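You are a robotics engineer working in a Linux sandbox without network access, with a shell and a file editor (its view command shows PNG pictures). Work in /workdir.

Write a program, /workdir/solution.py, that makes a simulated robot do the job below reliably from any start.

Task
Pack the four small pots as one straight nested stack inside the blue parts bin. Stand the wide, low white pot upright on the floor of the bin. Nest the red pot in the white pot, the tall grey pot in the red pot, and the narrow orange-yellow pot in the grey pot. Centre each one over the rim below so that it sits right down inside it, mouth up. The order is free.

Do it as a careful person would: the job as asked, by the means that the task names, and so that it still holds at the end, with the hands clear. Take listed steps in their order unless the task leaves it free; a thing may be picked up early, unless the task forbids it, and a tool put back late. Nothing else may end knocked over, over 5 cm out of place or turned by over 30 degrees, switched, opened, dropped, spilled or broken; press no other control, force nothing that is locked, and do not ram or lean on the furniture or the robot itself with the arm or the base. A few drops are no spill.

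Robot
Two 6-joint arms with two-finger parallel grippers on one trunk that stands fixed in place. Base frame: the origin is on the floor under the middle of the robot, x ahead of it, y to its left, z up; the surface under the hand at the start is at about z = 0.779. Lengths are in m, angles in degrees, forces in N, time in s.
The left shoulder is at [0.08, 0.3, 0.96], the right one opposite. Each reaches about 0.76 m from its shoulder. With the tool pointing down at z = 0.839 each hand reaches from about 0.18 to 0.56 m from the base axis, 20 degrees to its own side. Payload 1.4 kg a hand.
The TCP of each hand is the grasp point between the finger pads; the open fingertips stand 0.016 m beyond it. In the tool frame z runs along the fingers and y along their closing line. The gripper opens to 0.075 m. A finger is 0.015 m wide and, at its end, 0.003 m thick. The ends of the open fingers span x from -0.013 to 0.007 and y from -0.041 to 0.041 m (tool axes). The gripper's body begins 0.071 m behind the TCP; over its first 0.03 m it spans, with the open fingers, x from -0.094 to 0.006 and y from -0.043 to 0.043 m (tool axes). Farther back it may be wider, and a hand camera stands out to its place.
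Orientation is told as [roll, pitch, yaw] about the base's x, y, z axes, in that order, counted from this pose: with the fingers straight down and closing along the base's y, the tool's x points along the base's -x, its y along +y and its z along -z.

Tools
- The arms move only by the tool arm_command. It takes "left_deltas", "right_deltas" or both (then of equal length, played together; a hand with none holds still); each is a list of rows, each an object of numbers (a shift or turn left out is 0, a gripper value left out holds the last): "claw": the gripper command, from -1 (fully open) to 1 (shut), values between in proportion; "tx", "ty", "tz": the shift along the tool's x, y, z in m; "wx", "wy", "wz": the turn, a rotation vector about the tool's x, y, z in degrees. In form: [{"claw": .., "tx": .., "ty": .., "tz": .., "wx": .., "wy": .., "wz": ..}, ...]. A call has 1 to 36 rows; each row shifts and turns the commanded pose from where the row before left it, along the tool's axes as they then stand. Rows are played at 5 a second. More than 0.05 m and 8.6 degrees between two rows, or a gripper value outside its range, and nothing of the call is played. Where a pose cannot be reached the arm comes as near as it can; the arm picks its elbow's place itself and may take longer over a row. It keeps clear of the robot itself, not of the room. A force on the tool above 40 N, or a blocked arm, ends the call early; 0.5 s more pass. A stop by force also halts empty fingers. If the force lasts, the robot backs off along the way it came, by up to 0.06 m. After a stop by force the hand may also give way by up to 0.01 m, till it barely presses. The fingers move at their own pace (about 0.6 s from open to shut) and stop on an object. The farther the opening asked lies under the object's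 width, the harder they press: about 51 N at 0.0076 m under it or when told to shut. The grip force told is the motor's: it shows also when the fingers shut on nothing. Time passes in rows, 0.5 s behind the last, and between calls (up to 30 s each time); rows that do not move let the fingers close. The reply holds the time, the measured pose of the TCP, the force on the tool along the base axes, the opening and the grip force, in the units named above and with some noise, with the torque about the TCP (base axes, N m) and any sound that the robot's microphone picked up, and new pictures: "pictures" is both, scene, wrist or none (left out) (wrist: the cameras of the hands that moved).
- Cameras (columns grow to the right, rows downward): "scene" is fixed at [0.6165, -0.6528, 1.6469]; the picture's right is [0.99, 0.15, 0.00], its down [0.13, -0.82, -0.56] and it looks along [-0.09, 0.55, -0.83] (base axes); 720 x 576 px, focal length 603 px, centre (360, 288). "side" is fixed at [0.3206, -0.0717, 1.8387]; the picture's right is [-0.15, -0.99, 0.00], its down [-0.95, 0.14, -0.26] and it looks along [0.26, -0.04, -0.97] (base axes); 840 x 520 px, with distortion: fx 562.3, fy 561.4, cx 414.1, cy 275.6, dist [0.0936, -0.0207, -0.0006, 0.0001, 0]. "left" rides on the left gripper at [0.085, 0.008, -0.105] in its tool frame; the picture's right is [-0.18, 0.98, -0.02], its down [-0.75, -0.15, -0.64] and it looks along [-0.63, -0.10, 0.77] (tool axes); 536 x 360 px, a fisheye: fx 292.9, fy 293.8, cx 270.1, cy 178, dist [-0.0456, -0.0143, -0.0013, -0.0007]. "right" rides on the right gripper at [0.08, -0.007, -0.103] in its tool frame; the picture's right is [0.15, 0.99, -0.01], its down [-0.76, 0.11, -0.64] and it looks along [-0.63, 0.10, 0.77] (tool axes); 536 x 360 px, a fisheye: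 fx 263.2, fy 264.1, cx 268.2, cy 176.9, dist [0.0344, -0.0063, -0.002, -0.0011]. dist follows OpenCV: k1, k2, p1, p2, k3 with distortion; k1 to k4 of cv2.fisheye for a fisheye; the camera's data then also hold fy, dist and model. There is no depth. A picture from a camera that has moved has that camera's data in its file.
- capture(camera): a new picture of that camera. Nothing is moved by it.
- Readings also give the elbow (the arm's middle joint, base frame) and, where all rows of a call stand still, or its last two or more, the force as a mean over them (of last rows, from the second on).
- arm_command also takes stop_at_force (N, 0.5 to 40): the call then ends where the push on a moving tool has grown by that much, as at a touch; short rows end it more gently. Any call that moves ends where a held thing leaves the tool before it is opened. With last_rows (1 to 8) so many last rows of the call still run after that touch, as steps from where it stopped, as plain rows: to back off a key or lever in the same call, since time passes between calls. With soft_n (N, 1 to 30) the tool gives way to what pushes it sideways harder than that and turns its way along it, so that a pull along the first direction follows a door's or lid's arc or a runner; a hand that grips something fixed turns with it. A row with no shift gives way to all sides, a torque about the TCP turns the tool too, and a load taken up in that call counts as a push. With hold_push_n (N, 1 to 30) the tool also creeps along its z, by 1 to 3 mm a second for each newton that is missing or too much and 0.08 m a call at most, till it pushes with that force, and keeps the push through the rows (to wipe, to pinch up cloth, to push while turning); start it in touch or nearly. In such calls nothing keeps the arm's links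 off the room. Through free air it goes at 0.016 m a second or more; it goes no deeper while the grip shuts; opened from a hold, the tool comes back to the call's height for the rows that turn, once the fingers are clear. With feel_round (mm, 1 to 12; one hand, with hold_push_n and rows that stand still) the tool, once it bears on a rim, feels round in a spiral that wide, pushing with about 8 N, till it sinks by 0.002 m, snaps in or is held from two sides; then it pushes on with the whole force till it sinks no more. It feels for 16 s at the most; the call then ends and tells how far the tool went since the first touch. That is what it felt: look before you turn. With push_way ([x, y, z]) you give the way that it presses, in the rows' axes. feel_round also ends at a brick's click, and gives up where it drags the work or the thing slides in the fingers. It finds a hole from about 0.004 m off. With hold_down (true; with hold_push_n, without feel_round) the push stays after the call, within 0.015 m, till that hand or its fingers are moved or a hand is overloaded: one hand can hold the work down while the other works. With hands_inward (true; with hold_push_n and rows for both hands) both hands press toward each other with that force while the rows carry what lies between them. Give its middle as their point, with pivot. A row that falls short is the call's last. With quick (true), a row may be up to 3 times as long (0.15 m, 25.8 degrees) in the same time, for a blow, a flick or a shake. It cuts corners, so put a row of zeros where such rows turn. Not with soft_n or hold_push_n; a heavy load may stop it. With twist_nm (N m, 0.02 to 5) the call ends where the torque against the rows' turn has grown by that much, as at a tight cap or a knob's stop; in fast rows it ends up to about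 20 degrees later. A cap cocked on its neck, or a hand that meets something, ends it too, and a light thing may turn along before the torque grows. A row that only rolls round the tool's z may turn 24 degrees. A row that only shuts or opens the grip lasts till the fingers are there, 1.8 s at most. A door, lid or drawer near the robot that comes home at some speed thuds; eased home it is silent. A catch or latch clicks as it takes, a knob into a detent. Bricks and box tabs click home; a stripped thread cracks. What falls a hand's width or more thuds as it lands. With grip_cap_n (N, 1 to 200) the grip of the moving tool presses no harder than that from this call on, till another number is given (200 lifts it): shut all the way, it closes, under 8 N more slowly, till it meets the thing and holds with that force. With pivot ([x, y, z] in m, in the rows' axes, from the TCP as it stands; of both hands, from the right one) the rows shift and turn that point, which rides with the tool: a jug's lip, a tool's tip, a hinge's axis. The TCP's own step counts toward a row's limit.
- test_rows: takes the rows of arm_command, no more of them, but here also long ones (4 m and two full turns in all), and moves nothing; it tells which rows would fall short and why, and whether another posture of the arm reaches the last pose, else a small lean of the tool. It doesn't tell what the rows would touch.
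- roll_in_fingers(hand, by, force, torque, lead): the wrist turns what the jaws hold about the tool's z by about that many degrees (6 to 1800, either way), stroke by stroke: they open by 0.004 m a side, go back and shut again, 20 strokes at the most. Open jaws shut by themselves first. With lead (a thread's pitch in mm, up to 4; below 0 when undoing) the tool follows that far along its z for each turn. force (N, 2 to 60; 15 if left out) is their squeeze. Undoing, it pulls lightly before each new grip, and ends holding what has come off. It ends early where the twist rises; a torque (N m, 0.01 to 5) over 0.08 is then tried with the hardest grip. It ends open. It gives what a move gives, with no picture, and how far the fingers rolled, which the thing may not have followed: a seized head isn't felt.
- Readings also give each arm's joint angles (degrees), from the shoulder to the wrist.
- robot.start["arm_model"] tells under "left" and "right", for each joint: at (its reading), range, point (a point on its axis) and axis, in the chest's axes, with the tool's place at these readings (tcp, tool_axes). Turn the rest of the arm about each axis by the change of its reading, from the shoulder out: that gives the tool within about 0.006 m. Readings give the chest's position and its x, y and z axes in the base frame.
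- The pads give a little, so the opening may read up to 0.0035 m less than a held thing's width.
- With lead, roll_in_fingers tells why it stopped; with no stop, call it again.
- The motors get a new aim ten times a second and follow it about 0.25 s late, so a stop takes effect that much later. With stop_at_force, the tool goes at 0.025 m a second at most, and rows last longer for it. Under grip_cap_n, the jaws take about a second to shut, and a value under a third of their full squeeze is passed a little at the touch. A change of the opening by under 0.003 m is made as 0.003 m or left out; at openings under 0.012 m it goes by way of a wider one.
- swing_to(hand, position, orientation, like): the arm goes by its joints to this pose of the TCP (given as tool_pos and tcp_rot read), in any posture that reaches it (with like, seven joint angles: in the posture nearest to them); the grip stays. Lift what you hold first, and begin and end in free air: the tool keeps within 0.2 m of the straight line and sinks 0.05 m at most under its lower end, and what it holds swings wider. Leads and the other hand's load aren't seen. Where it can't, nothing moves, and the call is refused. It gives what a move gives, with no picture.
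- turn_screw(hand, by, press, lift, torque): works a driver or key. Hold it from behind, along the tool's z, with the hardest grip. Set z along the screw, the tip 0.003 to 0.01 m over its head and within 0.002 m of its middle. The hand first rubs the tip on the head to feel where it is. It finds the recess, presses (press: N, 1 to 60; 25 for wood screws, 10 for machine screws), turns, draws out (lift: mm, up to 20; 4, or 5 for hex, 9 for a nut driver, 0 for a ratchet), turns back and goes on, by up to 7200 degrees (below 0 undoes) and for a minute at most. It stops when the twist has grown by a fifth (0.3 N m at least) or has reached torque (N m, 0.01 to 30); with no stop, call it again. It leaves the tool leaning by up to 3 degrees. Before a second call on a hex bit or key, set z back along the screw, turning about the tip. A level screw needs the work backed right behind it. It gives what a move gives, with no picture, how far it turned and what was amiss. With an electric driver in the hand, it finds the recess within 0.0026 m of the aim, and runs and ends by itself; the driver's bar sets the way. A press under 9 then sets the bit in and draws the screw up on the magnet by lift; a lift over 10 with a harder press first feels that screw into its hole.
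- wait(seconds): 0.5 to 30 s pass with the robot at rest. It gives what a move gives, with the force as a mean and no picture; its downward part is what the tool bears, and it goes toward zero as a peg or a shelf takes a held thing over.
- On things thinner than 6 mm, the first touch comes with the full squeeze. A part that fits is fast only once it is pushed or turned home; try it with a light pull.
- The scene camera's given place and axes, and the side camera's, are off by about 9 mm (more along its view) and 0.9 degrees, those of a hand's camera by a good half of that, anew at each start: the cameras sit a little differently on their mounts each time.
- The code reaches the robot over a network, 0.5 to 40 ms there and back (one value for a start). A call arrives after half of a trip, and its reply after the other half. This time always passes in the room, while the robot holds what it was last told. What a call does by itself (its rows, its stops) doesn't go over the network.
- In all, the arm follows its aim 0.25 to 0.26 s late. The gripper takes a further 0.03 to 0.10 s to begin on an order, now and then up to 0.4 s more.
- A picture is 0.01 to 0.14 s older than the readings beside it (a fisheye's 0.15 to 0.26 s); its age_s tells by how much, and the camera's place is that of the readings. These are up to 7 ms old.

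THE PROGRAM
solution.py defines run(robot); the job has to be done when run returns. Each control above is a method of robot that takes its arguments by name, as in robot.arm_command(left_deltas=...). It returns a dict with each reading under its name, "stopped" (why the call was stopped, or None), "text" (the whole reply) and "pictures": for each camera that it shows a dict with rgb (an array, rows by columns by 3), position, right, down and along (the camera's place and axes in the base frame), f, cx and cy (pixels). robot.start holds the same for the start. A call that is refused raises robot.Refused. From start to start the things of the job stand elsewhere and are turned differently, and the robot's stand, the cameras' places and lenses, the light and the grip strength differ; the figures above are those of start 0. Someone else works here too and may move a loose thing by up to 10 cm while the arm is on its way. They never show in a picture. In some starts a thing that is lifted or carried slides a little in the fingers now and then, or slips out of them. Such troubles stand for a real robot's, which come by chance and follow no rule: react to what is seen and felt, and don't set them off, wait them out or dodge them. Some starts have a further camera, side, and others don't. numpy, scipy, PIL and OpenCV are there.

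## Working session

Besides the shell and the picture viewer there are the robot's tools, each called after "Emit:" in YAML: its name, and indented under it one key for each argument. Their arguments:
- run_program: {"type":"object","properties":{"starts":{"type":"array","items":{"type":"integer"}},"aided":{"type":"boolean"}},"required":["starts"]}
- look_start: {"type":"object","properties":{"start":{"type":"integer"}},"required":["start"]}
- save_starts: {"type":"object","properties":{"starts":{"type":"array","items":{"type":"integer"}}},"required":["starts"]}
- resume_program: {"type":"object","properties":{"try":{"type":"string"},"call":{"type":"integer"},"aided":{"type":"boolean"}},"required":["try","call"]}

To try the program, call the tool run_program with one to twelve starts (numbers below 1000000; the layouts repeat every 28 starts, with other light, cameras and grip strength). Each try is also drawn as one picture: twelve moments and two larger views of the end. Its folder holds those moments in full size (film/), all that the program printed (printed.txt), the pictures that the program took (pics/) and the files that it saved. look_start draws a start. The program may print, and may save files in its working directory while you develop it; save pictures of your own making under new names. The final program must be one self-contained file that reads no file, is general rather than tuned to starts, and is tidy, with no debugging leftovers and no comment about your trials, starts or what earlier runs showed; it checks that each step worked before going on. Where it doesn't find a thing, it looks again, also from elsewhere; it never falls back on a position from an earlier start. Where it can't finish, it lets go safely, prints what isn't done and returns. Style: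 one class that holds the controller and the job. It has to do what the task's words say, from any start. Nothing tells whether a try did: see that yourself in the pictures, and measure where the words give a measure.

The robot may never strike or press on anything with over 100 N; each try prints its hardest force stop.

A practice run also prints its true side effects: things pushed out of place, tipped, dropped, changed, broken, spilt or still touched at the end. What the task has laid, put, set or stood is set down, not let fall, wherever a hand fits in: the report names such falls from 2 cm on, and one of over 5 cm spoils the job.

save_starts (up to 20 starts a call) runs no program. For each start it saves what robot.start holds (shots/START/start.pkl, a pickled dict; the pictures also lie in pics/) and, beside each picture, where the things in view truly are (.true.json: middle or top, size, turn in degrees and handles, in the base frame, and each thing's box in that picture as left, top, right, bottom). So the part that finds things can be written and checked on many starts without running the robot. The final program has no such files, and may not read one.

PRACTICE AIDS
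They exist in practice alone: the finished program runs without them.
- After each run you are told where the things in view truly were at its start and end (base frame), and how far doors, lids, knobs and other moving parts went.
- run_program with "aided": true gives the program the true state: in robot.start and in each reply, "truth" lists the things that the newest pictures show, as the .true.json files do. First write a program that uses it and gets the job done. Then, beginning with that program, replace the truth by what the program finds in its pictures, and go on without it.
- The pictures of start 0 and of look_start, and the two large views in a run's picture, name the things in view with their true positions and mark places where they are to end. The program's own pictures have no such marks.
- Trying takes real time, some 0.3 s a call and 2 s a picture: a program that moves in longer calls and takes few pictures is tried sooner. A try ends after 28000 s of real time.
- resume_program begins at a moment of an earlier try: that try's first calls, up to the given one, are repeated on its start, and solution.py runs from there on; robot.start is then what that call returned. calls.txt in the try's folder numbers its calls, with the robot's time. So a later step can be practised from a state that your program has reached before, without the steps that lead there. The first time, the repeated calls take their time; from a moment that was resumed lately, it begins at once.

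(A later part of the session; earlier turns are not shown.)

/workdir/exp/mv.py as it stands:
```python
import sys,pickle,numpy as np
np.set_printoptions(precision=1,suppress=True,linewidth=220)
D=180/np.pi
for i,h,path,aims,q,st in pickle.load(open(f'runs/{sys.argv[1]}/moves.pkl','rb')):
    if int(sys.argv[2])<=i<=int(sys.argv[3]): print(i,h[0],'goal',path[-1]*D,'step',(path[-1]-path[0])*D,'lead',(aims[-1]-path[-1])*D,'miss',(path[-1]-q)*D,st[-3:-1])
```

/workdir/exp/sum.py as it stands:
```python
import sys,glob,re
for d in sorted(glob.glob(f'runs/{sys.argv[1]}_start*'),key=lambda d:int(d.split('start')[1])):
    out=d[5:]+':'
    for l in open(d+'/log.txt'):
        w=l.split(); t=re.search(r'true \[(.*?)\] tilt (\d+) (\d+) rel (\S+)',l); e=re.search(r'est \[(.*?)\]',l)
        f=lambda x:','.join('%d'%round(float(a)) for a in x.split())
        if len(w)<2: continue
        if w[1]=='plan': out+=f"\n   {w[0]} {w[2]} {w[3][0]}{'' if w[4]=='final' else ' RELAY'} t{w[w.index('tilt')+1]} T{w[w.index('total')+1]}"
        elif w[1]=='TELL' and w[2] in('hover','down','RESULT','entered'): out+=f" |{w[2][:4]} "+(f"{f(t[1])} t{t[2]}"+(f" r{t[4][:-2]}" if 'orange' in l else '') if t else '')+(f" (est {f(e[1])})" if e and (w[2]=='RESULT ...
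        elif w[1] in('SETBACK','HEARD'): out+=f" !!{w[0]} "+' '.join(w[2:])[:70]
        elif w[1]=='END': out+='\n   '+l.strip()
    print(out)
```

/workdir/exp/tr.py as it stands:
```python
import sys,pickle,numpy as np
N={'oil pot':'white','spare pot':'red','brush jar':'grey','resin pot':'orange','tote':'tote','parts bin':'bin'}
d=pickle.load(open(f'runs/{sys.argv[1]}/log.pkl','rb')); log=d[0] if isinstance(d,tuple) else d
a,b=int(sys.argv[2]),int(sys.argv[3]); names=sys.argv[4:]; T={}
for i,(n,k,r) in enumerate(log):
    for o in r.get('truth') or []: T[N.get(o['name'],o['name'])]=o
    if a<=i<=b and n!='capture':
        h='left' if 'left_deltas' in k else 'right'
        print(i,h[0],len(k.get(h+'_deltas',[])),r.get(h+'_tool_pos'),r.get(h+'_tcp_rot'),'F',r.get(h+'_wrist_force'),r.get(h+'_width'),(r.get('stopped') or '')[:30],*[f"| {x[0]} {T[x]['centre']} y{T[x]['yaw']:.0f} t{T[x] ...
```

```bash
cd /workdir && sed -i "s/elif w\[1\] in('SETBACK','HEARD')/elif w[1]=='finish' and (w[2]!='0' or w[3]!='0.0'): out+=' FIN '+w[2]+' '+w[3][:5]+' c'+w[5][:4]\n        elif w[1] in('SETBACK','HEARD')/; s/'' if w\[4\]=='final' else ' RELAY'/'' if w[4]=='final' else ' TURN' if w[4]=='TURN' else ' RELAY'/" exp/sum.py; python3 exp/sum.py 014 | cut -c1-260
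```

```text
014_start14:
   #10 white l t67tip T12.9 |hove -29,6,139 t6 |hove -35,8,25 t2 |down -34,6,4 t2 |RESU -34,7,3 t0 (est -33,8,4)
   #55 red r t37 T0.7 |hove 1,0,55 t1 |ente 0,1,35 t1 |down 0,0,6 t1 |RESU 0,0,4 t0 (est 0,0,4)
   #110 grey r t43 T0.9 |hove 0,-1,76 t0 |ente -1,-2,52 t0 |down 0,0,25 t1 |RESU 0,-1,23 t1 (est 0,0,24)
   #161 orange r t65 T3.9 !!#167 the orange pot is no longer where it was |RESU 0,-1,23 t1 (est 0,0,24)
   #181 orange r t61 T5.1 |hove 3,3,122 t0 r6 |ente -2,0,90 t1 r6 |down -1,-1,45 t1 r6 |RESU 0,0,21 t1 r2 (est 0,0,22)
   #222 END cpu 76 pics 122 clock 289
014_start15:
   #10 white l t53 T7.2 FIN 18 0.0 c5.70 |hove -13,18,135 t8 |hove -18,19,32 t1 |down -15,22,13 t19 |RESU -14,23,2 t0 (est -15,21,3)
   #50 red l t57 T11.1 FIN 0 0.009 c7.33 |hove 0,3,52 t1 |ente -1,-1,33 t1 |down 0,-1,13 t1 |RESU 0,0,4 t0 (est 0,0,4)
   #101 grey r RELAY t69 T10.2 |hove -142,-178,19 t1 |down -143,-179,-8 t1 |RESU 0,0,4 t0 (est 0,0,4)
   #136 grey l t65 T2.9 |hove 2,2,80 t1 |ente -1,1,50 t2 |down 1,0,24 t1 |RESU 1,0,24 t1 (est 1,0,23)
   #195 orange l t69 T3.3 |hove 1,1,114 t1 r2 |ente 1,1,94 t1 r2 |down -1,1,46 t1 r2 |RESU 0,0,20 t1 r2 (est 2,0,28)
   #236 END cpu 70 pics 128 clock 287
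014_start17:
   #10 white r t37 T0.9 !!#25 stopped in row 7 (right hand): the held thing left the tool; the comma
   #34 white r t23 T0.5 |hove -13,15,139 t0 |hove -12,14,29 t1 |down -12,15,2 t1 |RESU -12,15,1 t0 (est -11,14,3)
   #71 red r t22 T0.3 |hove 0,2,57 t2 |ente 1,1,34 t2 |down 0,1,5 t2 |RESU 0,0,4 t0 (est 0,0,3)
   #118 grey r t30 T0.5 !!#122 the grey pot is no longer where it was |RESU 0,0,4 t0 (est 0,0,4)
   #134 grey r t30 T0.4 |hove 0,2,78 t1 |ente -2,2,52 t0 |down 0,0,24 t0 |RESU 0,0,24 t0 (est 0,1,23)
   #181 orange r t48 T3.4 |hove 0,0,115 t0 r-6 |ente 0,0,94 t0 r-6 |down -1,-2,44 t1 r-7 |RESU 0,-1,21 t1 r-1 (est 0,1,22)
   #225 END cpu 169 pics 124 clock 310
014_start20:
   #10 white l t61 T18.7 FIN 32 0.009 c16.7 |hove -14,10,136 t8 |hove -16,9,63 t2 |down -14,17,28 t31 |RESU -22,-7,3 t0 (est -23,-6,5)
   #51 red r RELAY t37 T30.3 |hove -159,-106,23 t1 |down -159,-105,-2 t1 |RESU -22,-7,3 t0 (est -23,-6,5)
   #85 red l t61 T25.0 FIN 0 0.018 c25.5 |hove -5,-1,57 t3 |ente -2,-2,34 t3 |down 0,-2,26 t2 |RESU 0,0,4 t0 (est 0,0,4)
   #139 grey r RELAY t48 T8.9 |hove -159,-80,20 t0 |down -159,-81,-7 t0 |RESU 0,0,4 t0 (est 0,0,4)
   #171 grey l t69 T3.6 |hove 1,-2,80 t1 |ente -1,-1,51 t1 |down 1,0,27 t1 |RESU 1,0,24 t1 (est 0,-1,23)
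   #227 orange l t69 T4.4 |hove 3,1,117 t1 r9 |ente 1,1,88 t1 r9 |down 2,-1,50 t0 r9 |RESU 0,0,20 t2 r2 (est 0,-1,18)
   #267 END cpu 80 pics 150 clock 320
014_start23:
   #10 white r t31 T0.8 |hove 6,17,136 t2 |hove 7,17,34 t1 |down 7,17,3 t1 |RESU 7,16,3 t0 (est 7,16,4)
   #50 red r t22 T0.3 !!#54 the red pot is no longer where it was |RESU 7,16,3 t0 (est 7,16,4)
   #66 red r t22 T0.2 |hove -1,0,54 t0 |ente 0,-2,32 t1 |down -1,-1,5 t1 |RESU 0,0,4 t0 (est 0,0,4)
   #110 grey r t37 T0.6 |hove 0,0,78 t0 |ente -1,1,53 t0 |down 0,-1,25 t0 |RESU 0,-1,23 t0 (est 0,0,23)
   #164 orange r t48 T1.3 |hove -1,0,116 t0 r-3 |ente -1,1,90 t0 r-2 |down 0,0,43 t0 r-3 |RESU 0,1,20 t1 r-1 (est 0,0,20)
   #205 END cpu 84 pics 117 clock 247
014_start24:
   #10 white l t37 T1.0 |hove -19,1,138 t1 |hove -22,3,30 t1 |down -20,1,2 t1 |RESU -20,1,2 t0 (est -20,1,3)
   #51 red r t43 T0.9 |hove 0,-2,58 t1 |ente 0,-2,33 t1 |down 1,0,7 t0 |RESU 0,0,4 t0 (est 0,0,4)
   #98 grey r t69 T3.6 |hove 1,0,75 t1 |ente 2,-1,52 t1 |down 1,0,24 t1 |RESU 1,0,23 t1 (est 2,1,23)
   #151 orange l t73 T27.8 !!#160 the fingers missed the orange pot |RESU 1,0,23 t1 (est 1,1,23)
   #172 orange l t48 T2992.0 !!#172 no hand can bring the orange pot to the stack |RESU 1,0,23 t1 (est 2,1,22)
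   #182 orange l t48 T2992.0 !!#182 no hand can bring the orange pot to the stack |RESU 1,0,23 t1 (est 1,0,23)
   #192 orange l t48 T2992.0 !!#192 no hand can bring the orange pot to the stack |RESU 1,0,23 t1 (est 1,0,23)
   #202 orange l t48 T2992.0 !!#202 no hand can bring the orange pot to the stack |RESU 1,0,23 t1 (est 2,1,22)
   #212 orange l t48 T2992.0 !!#212 no hand can bring the orange pot to the stack |RESU 1,0,23 t1 (est 2,0,23)
   #222 orange l t48 T2992.1 !!#222 no hand can bring the orange pot to the stack |RESU 1,0,23 t1 (est 2,0,22)
   #232 orange l t48 T2992.1 !!#232 no hand can bring the orange pot to the stack |RESU 1,0,23 t1 (est 2,0,22)
   #242 orange l t48 T2992.1 !!#242 no hand can bring the orange pot to the stack |RESU 1,0,23 t1 (est 2,0,22)
   #252 orange l t48 T2992.1 !!#252 no hand can bring the orange pot to the stack |RESU 1,0,23 t1 (est 2,0,22)
   #262 orange l t48 T2992.1 !!#262 no hand can bring the orange pot to the stack |RESU 1,0,23 t1 (est 1,1,22)
   #272 orange l t48 T2992.1 !!#272 no hand can bring the orange pot to the stack |RESU 1,0,23 t1 (est 2,1,22)
   #282 orange l t48 T2992.0 !!#282 no hand can bring the orange pot to the stack |RESU 1,0,23 t1 (est 2,1,22)
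   #292 orange l t48 T2992.1 !!#292 no hand can bring the orange pot to the stack |RESU 1,0,23 t1 (est 2,1,22)
   #302 orange l t48 T2992.1 !!#302 no hand can bring the orange pot to the stack |RESU 1,0,23 t1 (est 2,1,22)
   #312 orange l t48 T2992.1 !!#312 no hand can bring the orange pot to the stack |RESU 1,0,23 t1 (est 2,1,22)
   #322 orange l t48 T2992.0 !!#322 no hand can bring the orange pot to the stack |RESU 1,0,23 t1 (est 2,1,22)
   #332 orange l t48 T2992.1 !!#332 no hand can bring the orange pot to the stack |RESU 1,0,23 t1 (est 2,1,22)
   #342 orange l t48 T2992.1 !!#342 no hand can bring the orange pot to the stack |RESU 1,0,23 t1 (est 2,1,22)
   #352 orange l t48 T2992.0 !!#352 no hand can bring the orange pot to the stack |RESU 1,0,23 t1 (est 2,1,22)
   #362 orange l t48 T2992.1 !!#362 no hand can bring the orange pot to the stack
   #362 END cpu 146 pics 243 clock 444
014_start25:
   #10 white l t23 T0.9 |hove 12,2,143 t2 |hove 13,2,38 t2 |down 13,2,9 t1 |RESU 13,3,5 t0 (est 13,2,7)
   #49 red l t30 T0.6 |hove -2,-2,57 t0 |ente -3,-2,35 t0 |down 0,0,7 t0 |RESU 0,0,4 t0 (est 0,0,2)
   #94 grey l t48 T1.2 |hove 3,1,75 t1 !!#130 the bin is no longer where it was |hove -204,124,17 t0 |down -206,129,-7 t2 |RESU 0,0,4 t0 (est 0,0,2)
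   #149 grey l t22 T0.4 |hove 0,0,79 t1 |ente -1,0,52 t1 |down -1,0,24 t0 |RESU -1,0,24 t2 (est -1,0,20)
   #193 orange l t37 T0.7 |hove -2,1,115 t1 r4 |ente -1,1,94 t1 r4 |down 0,1,50 t2 r4 |RESU 0,0,21 t1 r0 (est -2,1,20)
   #232 END cpu 89 pics 132 clock 278
014_start26:
   #10 white l RELAY t37 T6.6 |hove 1,211,24 t1 |down 0,212,-2 t1
   #40 white r t31 T1.9 |hove 14,8,135 t1 |hove 15,6,28 t0 |down 19,8,5 t6 |RESU 19,8,2 t0 (est 19,9,3)
   #81 red r t37 T1.4 |hove 1,0,54 t0 |ente 2,-1,33 t1 |down 0,0,5 t0 |RESU 0,0,4 t0 (est 0,0,4)
   #131 grey r t69 T3.7 |hove 0,1,78 t0 |ente -1,2,52 t1 |down 0,0,25 t0 |RESU 0,0,23 t0 (est 0,0,23)
   #175 orange l t73 T27.8 !!#179 the orange pot is no longer where it was |RESU 0,0,23 t0 (est 1,0,23)
   #193 orange r t43 T2991.7 !!#193 no hand can bring the orange pot to the stack |RESU 0,0,23 t0 (est 1,0,23)
   #203 orange r t43 T2991.7 !!#203 no hand can bring the orange pot to the stack |RESU 0,0,23 t0 (est 1,0,23)
   #213 orange r t43 T2991.7 !!#213 no hand can bring the orange pot to the stack |RESU 0,0,23 t0 (est 1,-1,23)
   #223 orange r t43 T2991.7 !!#223 no hand can bring the orange pot to the stack |RESU 0,0,23 t0 (est 1,0,21)
   #233 orange r t43 T2991.7 !!#233 no hand can bring the orange pot to the stack |RESU 0,0,23 t0 (est 1,0,22)
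   #243 orange r t43 T2991.7 !!#243 no hand can bring the orange pot to the stack |RESU 0,0,23 t0 (est 0,0,22)
   #253 orange r t43 T2991.7 !!#253 no hand can bring the orange pot to the stack |RESU 0,0,23 t0 (est 1,0,22)
   #263 orange r t43 T2991.7 !!#263 no hand can bring the orange pot to the stack |RESU 0,0,23 t0 (est 2,0,22)
   #273 orange r t43 T2991.7 !!#273 no hand can bring the orange pot to the stack |RESU 0,0,23 t0 (est 1,0,22)
   #283 orange r t43 T2991.7 !!#283 no hand can bring the orange pot to the stack |RESU 0,0,23 t0 (est 1,0,22)
   #293 orange r t43 T2991.7 !!#293 no hand can bring the orange pot to the stack |RESU 0,0,23 t0 (est 1,0,22)
   #303 orange r t43 T2991.7 !!#303 no hand can bring the orange pot to the stack |RESU 0,0,23 t0 (est 1,0,21)
   #313 orange r t43 T2991.7 !!#313 no hand can bring the orange pot to the stack |RESU 0,0,23 t0 (est 1,0,21)
   #323 orange r t43 T2991.7 !!#323 no hand can bring the orange pot to the stack |RESU 0,0,23 t0 (est 1,0,21)
   #333 orange r t43 T2991.7 !!#333 no hand can bring the orange pot to the stack |RESU 0,0,23 t0 (est 2,0,21)
   #343 orange r t43 T2991.7 !!#343 no hand can bring the orange pot to the stack |RESU 0,0,23 t0 (est 0,-1,22)
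   #353 orange r t43 T2991.7 !!#353 no hand can bring the orange pot to the stack |RESU 0,0,23 t0 (est 1,0,21)
   #363 orange r t43 T2991.8 !!#363 no hand can bring the orange pot to the stack |RESU 0,0,23 t0 (est 1,0,22)
   #373 orange r t43 T2991.7 !!#373 no hand can bring the orange pot to the stack
   #373 END cpu 189 pics 252 clock 457
014_start27:
   #10 white l t43 T1.3 |hove -16,-4,140 t0 |hove -14,-5,35 t2 |down -14,-5,6 t2 |RESU -14,-5,4 t0 (est -14,-5,5)
   #53 red r t48 T1.4 |hove 0,-1,57 t0 |ente -2,-1,32 t0 |down 1,1,7 t1 |RESU 0,0,4 t0 (est 0,0,4)
   #111 grey r t69 T3.6 |hove 1,0,77 t1 |ente 2,-2,53 t1 |down 0,1,25 t1 |RESU 0,0,23 t1 (est 1,1,22)
   #163 orange l t73 T5.0 |hove 1,0,115 t1 r6 |ente 1,0,92 t1 r6 |down 0,1,46 t1 r6 |RESU 0,0,21 t2 r1 (est 0,1,20)
   #208 END cpu 67 pics 114 clock 259
014_start32:
   #10 white l t43 T4.7 FIN 18 0.0 c4.02 |hove 0,-25,134 t8 |hove -3,-19,34 t0 |down -5,-26,12 t19 |RESU 2,-24,2 t0 (est 1,-25,3)
   #52 red r t37 T1.2 |hove 0,-1,56 t0 |ente 0,-2,34 t1 |down -1,1,8 t0 |RESU -1,0,3 t0 (est 0,0,4)
   #100 grey r t69 T3.8 |hove 1,1,78 t0 |ente 0,1,54 t1 |down 0,0,26 t0 |RESU 0,0,24 t0 (est 1,1,22)
   #147 orange l t73 T19.6 !!#155 the orange pot is no longer where it was |RESU 0,0,24 t0 (est 0,1,22)
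   #169 orange l t73 T23.8 !!#176 the orange pot is no longer where it was |RESU 0,0,24 t0 (est 1,1,22)
   #190 orange l t73 T25.3 !!#197 the orange pot is no longer where it was |RESU 0,0,24 t0 (est 1,1,22)
   #211 orange l t73 T27.2 |hove 0,-1,113 t1 r-8 |ente -1,0,88 t1 r-8 |down -1,2,59 t1 r-8 |RESU 0,0,21 t1 r0 (est 0,0,18)
   #255 END cpu 88 pics 138 clock 350
014_start47:
   #10 white l t37 T2.6 !!#14 the white pot is no longer where it was
   #23 white l t37 T5.2 |hove 0,-19,142 t5 |hove -2,-14,27 t2 |down -2,-16,2 t2 |RESU -2,-15,1 t0 (est -2,-15,3)
   #65 red r t37 T0.8 |hove 1,-2,55 t2 |ente 1,-2,35 t1 |down 0,-1,5 t1 |RESU 0,0,4 t0 (est 0,0,5)
   #113 grey r t57 T2.8 |hove 1,1,77 t1 |ente -1,0,54 t1 |down 0,0,28 t1 |RESU 0,0,24 t1 (est 1,0,24)
   #161 orange r t73 T5.4 |hove -1,2,116 t1 r-8 |ente 0,2,93 t1 r-8 |down 0,-1,50 t1 r-9 |RESU 0,-1,20 t2 r0 (est 1,0,21)
   #201 END cpu 84 pics 109 clock 276
014_start48:
   #10 white l t57 T16.4 FIN 32 0.009 c18.1 |hove -14,11,139 t13 |hove -14,10,61 t10 |down -17,17,27 t30 |RESU -17,1,3 t0 (est -16,2,5)
   #50 red r RELAY t37 T29.8 !!#54 the red pot is no longer where it was |RESU -17,1,3 t0 (est -16,2,5)
   #68 red r RELAY t43 T30.2 |hove -165,-82,26 t0 |down -169,-82,-1 t0 |RESU -17,1,3 t0 (est -16,2,5)
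   #102 red l t61 T25.1 FIN 0 0.018 c24.2 |hove 2,1,58 t0 |ente 0,0,30 t0 |down 1,0,21 t0 |RESU 0,0,4 t0 (est 0,-1,4)
   #154 grey r RELAY t48 T8.9 |hove -165,-105,21 t1 |down -167,-106,-8 t0 |RESU 0,0,4 t0 (est 0,0,4)
   #190 grey l t69 T3.6 |hove 0,1,70 t1 |ente 0,1,51 t2 |down 1,0,28 t1 |RESU 1,0,24 t1 (est 0,0,23)
   #246 orange l t73 T4.6 |hove 2,0,118 t1 r-2 |ente 1,0,94 t1 r-1 |down 0,1,47 t1 r-2 |RESU 0,0,21 t2 r-1 (est 1,0,28)
   #284 END cpu 93 pics 161 clock 360
```

```bash
cd /workdir && export OMP_NUM_THREADS=1; python3 exp/tr.py 014_start32 147 222 orange | cut -c1-150; python3 exp/tr.py 014_start24 151 163 orange | cut -c1-150;  grep -E "^#(14[7-9]|15[0-5]|17[0-6]) " runs/014_start32/log.txt | grep -E "settle|orange" | cut -c1-150; grep -E "^#(15[1-9]|160) " runs/014_start24/log.txt | grep -E "settle|chk orange|plan" | cut -c1-150; python3 exp/mv.py 014_start24 151 161; grep -E "^#(130) " runs/014_start25/log.txt | cut -c1-150
```

```text
148 l 26 [0.8012, 0.218, 0.9041] [10.2, -75.1, -20.3] F [-0.2, -0.6, 1.1] 0.0744  | o [0.818, 0.212, 0.824] y-155 t0
152 l 6 [0.8005, 0.2216, 0.8798] [7.1, -71.3, -18.1] F [-11.8, 0.3, 0.6] 0.0744  | o [0.818, 0.212, 0.824] y-155 t0
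153 l 4 [0.7998, 0.2221, 0.8698] [7.2, -71.1, -17.8] F [-0.7, -0.8, 1.8] 0.0744  | o [0.818, 0.212, 0.824] y-155 t0
154 l 4 [0.7997, 0.2211, 0.8735] [7.2, -71.0, -17.9] F [-7.7, 1.3, 0.6] 0.0744  | o [0.818, 0.212, 0.824] y-155 t0
156 l 2 [0.7997, 0.2211, 0.8735] [7.2, -71.0, -17.9] F [-7.0, 0.0, 1.3] 0.0744  | o [0.818, 0.212, 0.824] y-155 t0
157 l 7 [0.7814, 0.2247, 0.8969] [6.7, -70.4, -17.3] F [8.2, -1.0, -0.8] 0.0744  | o [0.818, 0.212, 0.824] y-155 t0
158 l 24 [0.2746, 0.2813, 1.011] [-0.1, -40.6, -5.0] F [-0.3, 0.4, -2.0] 0.0744  | o [0.818, 0.212, 0.824] y-155 t0
159 l 7 [0.236, 0.1774, 1.0079] [0.0, -39.1, -34.6] F [-0.4, 2.3, -2.0] 0.0744  | o [0.818, 0.212, 0.824] y-155 t0
160 r 15 [0.5053, -0.1038, 0.9683] [2.5, -22.3, 21.4] F [-6.7, -2.5, -2.8] 0.0747  | o [0.818, 0.212, 0.824] y-155 t0
165 r 15 [0.2578, -0.2186, 1.0097] [-0.4, -40.1, 23.0] F [1.7, 0.2, 1.5] 0.0747  | o [0.818, 0.212, 0.824] y-155 t0
170 l 26 [0.8013, 0.2193, 0.8987] [8.9, -75.0, -15.3] F [-16.5, 1.9, 1.6] 0.0744  | o [0.818, 0.212, 0.824] y-155 t0
174 l 6 [0.8011, 0.2191, 0.8769] [7.9, -71.6, -14.5] F [-5.8, -0.9, 1.1] 0.0744  | o [0.818, 0.212, 0.824] y-155 t0
175 l 4 [0.8007, 0.2211, 0.8724] [7.3, -71.2, -14.0] F [-2.4, -0.5, 0.8] 0.0744  | o [0.818, 0.212, 0.824] y-155 t0
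177 l 2 [0.8007, 0.2211, 0.8724] [7.3, -71.2, -14.0] F [-1.9, -0.1, 0.3] 0.0744  | o [0.818, 0.212, 0.824] y-155 t0
178 l 7 [0.781, 0.2233, 0.894] [7.0, -70.5, -13.7] F [7.1, -1.4, -0.6] 0.0744  | o [0.818, 0.212, 0.824] y-155 t0
179 l 24 [0.2742, 0.2776, 1.014] [-0.3, -40.9, -5.8] F [0.6, -0.1, -2.6] 0.0744  | o [0.818, 0.212, 0.824] y-155 t0
180 l 7 [0.2362, 0.1771, 1.0042] [-0.2, -38.8, -34.6] F [1.0, 2.6, 0.4] 0.0744  | o [0.818, 0.212, 0.824] y-155 t0
181 r 15 [0.506, -0.1042, 0.9688] [2.5, -22.6, 21.4] F [-7.0, -2.6, -2.5] 0.0747  | o [0.818, 0.212, 0.824] y-155 t0
186 r 15 [0.2572, -0.2187, 1.0087] [-0.3, -40.2, 22.9] F [2.0, -0.4, 1.5] 0.0747  | o [0.818, 0.212, 0.824] y-155 t0
191 l 26 [0.8001, 0.2225, 0.9007] [10.9, -75.4, -28.6] F [-2.0, -0.3, 0.4] 0.0744  | o [0.818, 0.212, 0.824] y-155 t0
195 l 6 [0.7984, 0.2243, 0.8763] [5.6, -71.5, -24.2] F [-1.9, -1.1, 0.7] 0.0744  | o [0.818, 0.212, 0.824] y-155 t0
196 l 4 [0.7984, 0.2254, 0.8741] [5.1, -71.3, -23.7] F [0.6, 0.0, 1.6] 0.0744  | o [0.818, 0.212, 0.824] y-155 t0
198 l 2 [0.7984, 0.2254, 0.8741] [5.1, -71.3, -23.7] F [0.9, -0.3, 2.0] 0.0744  | o [0.818, 0.212, 0.824] y-155 t0
199 l 7 [0.7787, 0.2301, 0.8951] [4.8, -70.9, -23.8] F [3.9, -0.7, -0.7] 0.0744  | o [0.818, 0.212, 0.824] y-155 t0
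200 l 24 [0.2738, 0.2923, 1.0131] [0.1, -40.9, -2.2] F [-1.2, -0.6, -4.0] 0.0744  | o [0.818, 0.212, 0.824] y-155 t0
201 l 8 [0.2381, 0.1758, 1.0103] [0.0, -39.9, -34.9] F [-0.2, 1.9, -0.8] 0.0744  | o [0.818, 0.212, 0.824] y-155 t0
202 r 15 [0.5047, -0.1045, 0.9692] [2.6, -22.4, 21.3] F [-5.6, -2.4, -2.6] 0.0747  | o [0.818, 0.212, 0.824] y-155 t0
207 r 14 [0.257, -0.219, 1.0097] [0.1, -39.9, 22.6] F [1.4, -0.5, 2.5] 0.0747  | o [0.818, 0.212, 0.824] y-155 t0
212 l 26 [0.8008, 0.2176, 0.9017] [8.4, -75.0, -10.7] F [-4.5, 0.6, 1.2] 0.0744  | o [0.818, 0.212, 0.824] y-155 t0
216 l 6 [0.7999, 0.2162, 0.8757] [6.8, -70.8, -9.3] F [-8.0, 1.2, 2.2] 0.0744  | o [0.818, 0.212, 0.824] y-155 t0
217 l 4 [0.7988, 0.2194, 0.8665] [6.8, -69.9, -9.3] F [1.8, -0.7, 0.5] 0.0744  | o [0.818, 0.212, 0.824] y-155 t0
219 l 4 [0.7993, 0.2182, 0.8696] [6.5, -71.2, -8.8] F [11.9, -1.4, -2.1] 0.0744  | o [0.818, 0.212, 0.824] y-155 t0
220 l 4 [0.7998, 0.2163, 0.8758] [7.0, -71.3, -9.1] F [-1.9, 0.6, 1.6] 0.0744  | o [0.818, 0.212, 0.824] y-155 t0
221 l 6 [0.7981, 0.216, 0.8426] [6.7, -70.6, -9.1] F [-3.8, 1.0, 1.2] 0.0744  | o [0.818, 0.212, 0.824] y-155 t0
222 l 4 [0.8, 0.2149, 0.8485] [7.2, -71.1, -9.7] F [-13.7, 3.0, 2.4] 0.0744  | o [0.818, 0.212, 0.824] y-155 t0
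152 l 26 [0.7906, 0.159, 0.8971] [3.6, -73.8, -14.5] F [-9.9, 0.9, 0.0] 0.0749  | o [0.815, 0.155, 0.828] y-76 t0
156 l 6 [0.7898, 0.1636, 0.8738] [4.8, -71.3, -15.4] F [0.1, 0.1, 2.0] 0.0749  | o [0.815, 0.155, 0.828] y-76 t0
158 l 4 [0.7918, 0.162, 0.8767] [4.1, -71.7, -14.9] F [-9.3, 1.1, 0.9] 0.0749  | o [0.815, 0.155, 0.828] y-76 t0
159 l 6 [0.7903, 0.1628, 0.8479] [3.9, -71.5, -14.5] F [-9.9, 1.9, 2.7] 0.0749  | o [0.815, 0.155, 0.828] y-76 t0
160 l 2 [0.7904, 0.1624, 0.8483] [3.8, -71.6, -14.4] F [-1.3, 0.0, 0.5] 0.0461  | o [0.829, 0.144, 0.828] y56 t0
161 l 2 [0.7904, 0.1628, 0.8471] [3.7, -71.5, -14.3] F [-4.9, 0.5, 2.1] 0.0749  | o [0.829, 0.144, 0.828] y56 t0
162 l 7 [0.7699, 0.1665, 0.872] [3.2, -70.9, -13.9] F [8.4, -1.2, -2.0] 0.0749  | o [0.829, 0.144, 0.828] y56 t0
163 l 16 [0.4862, 0.065, 0.9742] [1.1, -22.9, -30.4] F [5.7, -1.9, 0.7] 0.0749  | o [0.829, 0.144, 0.828] y56 t0
#147 fit scene orange 0.43 73 1.0
#147 fit side orange 0.03 47 1.0
#147 fit left orange 0.49 46 1.0
#147 fit right orange 0.5 32 0.8
#147   chk orange sc+ siX le+ ri+ err [ 4.8 -3.9  0.5] tilt 0.0/0
#147 plan orange left final tilt 73 side 0 gcost 12.1 pick 19.4 total 19.6 direct 19.6
#151 fit left orange 0.42 63 0.52
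#151 fit scene orange 0.42 69 0.94
#151 fit side orange 0.04 35 0.75
#151   chk orange le+ sc+ siX err [ 4.6 -3.7  0.4] tilt 0.0/0
#151 settle [ -0.    4.1 -31.1]
#152 settle [-0.1  0.1 -6.3]
#153 settle [ 0.4 -0.6  3.7]
#154 settle [0.4 0.3 0. ]
#155 fit left orange 0.31 84 0.7
#155   chk orange leX err [ 4.6 -3.7  0.4] tilt 0.0/0
#155 SETBACK the orange pot is no longer where it was
#173 fit left orange 0.43 66 0.55
#173 fit scene orange 0.42 68 0.93
#173 fit side orange 0.03 35 0.74
#173   chk orange le+ sc+ siX err [ 4.7 -4.1  0.4] tilt 0.0/0
#173 settle [  0.3   1.8 -26.9]
#174 settle [-0.2  1.6 -4.6]
#175 settle [ 0.1 -0.5 -0. ]
#176 fit left orange 0.27 83 0.68
#176   chk orange leX err [ 4.7 -4.1  0.4] tilt 0.0/0
#176 SETBACK the orange pot is no longer where it was
#151   chk orange sc+ si+ le+ ri. err [  2.5 -10.9  -0.8] tilt 0.0/0
#151 plan orange left final tilt 73 side 0 gcost 19.1 pick 27.6 total 27.8 direct 27.8
#155   chk orange le+ sc+ si. err [  1.9 -10.7  -0.8] tilt 0.0/0
#155 settle [ -1.    3.8 -23.9]
#156 settle [-0.4 -0.9 -0.3]
#157   chk orange le+ err [  3.7 -10.8  -0.8] tilt 0.0/0
#157 settle [ 1.7 -1.4  0.6]
#158 settle [-0.1  0.1 -2.2]
#158 settle [ -0.1   0.1 -28.2]
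#159 settle [ 1.2 -0.8  0.7]
152 l goal [-10.9  74.3  35.3  -4.   -0.3   1.1] step [ 17.4 114.8 -94.4 -54.5  -0.9   0.8] lead [ 0.2  0.7 -0.5  0.4 -0.3 -0.3] miss [ 0.1 -0.1  0.5 -0.8 -0.   0.1] ['pick', 'approach']
156 l goal [-10.8  77.4  32.2  -0.9  -0.3   1.3] step [ 0.2  2.9 -2.7  2.3 -0.1  0.4] lead [ 0.3  0.7 -0.3  0.1 -0.3  0.2] miss [-0.  -0.1  0.3 -0.1  0.1 -0.2] ['approach', 'settle']
158 l goal [-10.8  78.4  30.3  -0.5  -0.3   1.2] step [-0.   0.9 -1.6  0.3  0.1 -0.3] lead [ 0.2  0.6 -0.2  0.   0.1 -0.3] miss [-0.  -0.   0.6 -0.5 -0.1 -0.1] ['approach', 'settle']
159 l goal [-10.8  80.5  31.6  -3.8  -0.3   1.2] step [-0.   2.1  1.8 -3.9 -0.1 -0.1] lead [ 0.1  0.6  0.9 -0.8 -0.1 -0.3] miss [-0.   0.5 -1.2  0.5  0.1  0. ] ['approach', 'settle']
#130 fit left bin 0.65 103 0.33
#130 fit scene bin 0.69 136 0.88
#130 fit side bin 0.96 40 0.51
#130 fit right bin 0.93 75 0.89
#130   chk bin le+ sc+ si+ ri+ err [-24.9   4.2   4.7] tilt 0.0/0
#130 fit scene red 0.31 31 0.34
#130 fit side red 0.14 27 0.61
#130   chk red le. sc. siX ri. err [-29.7   0.5  -1.3] tilt 0.2/12
#130 fit scene red 0.35 48 0.52
#130 fit side red 0.28 25 0.57
#130   chk red le. scX siX ri. err [-29.7   0.5  -1.3] tilt 0.2/12
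#130 SETBACK the bin is no longer where it was
```

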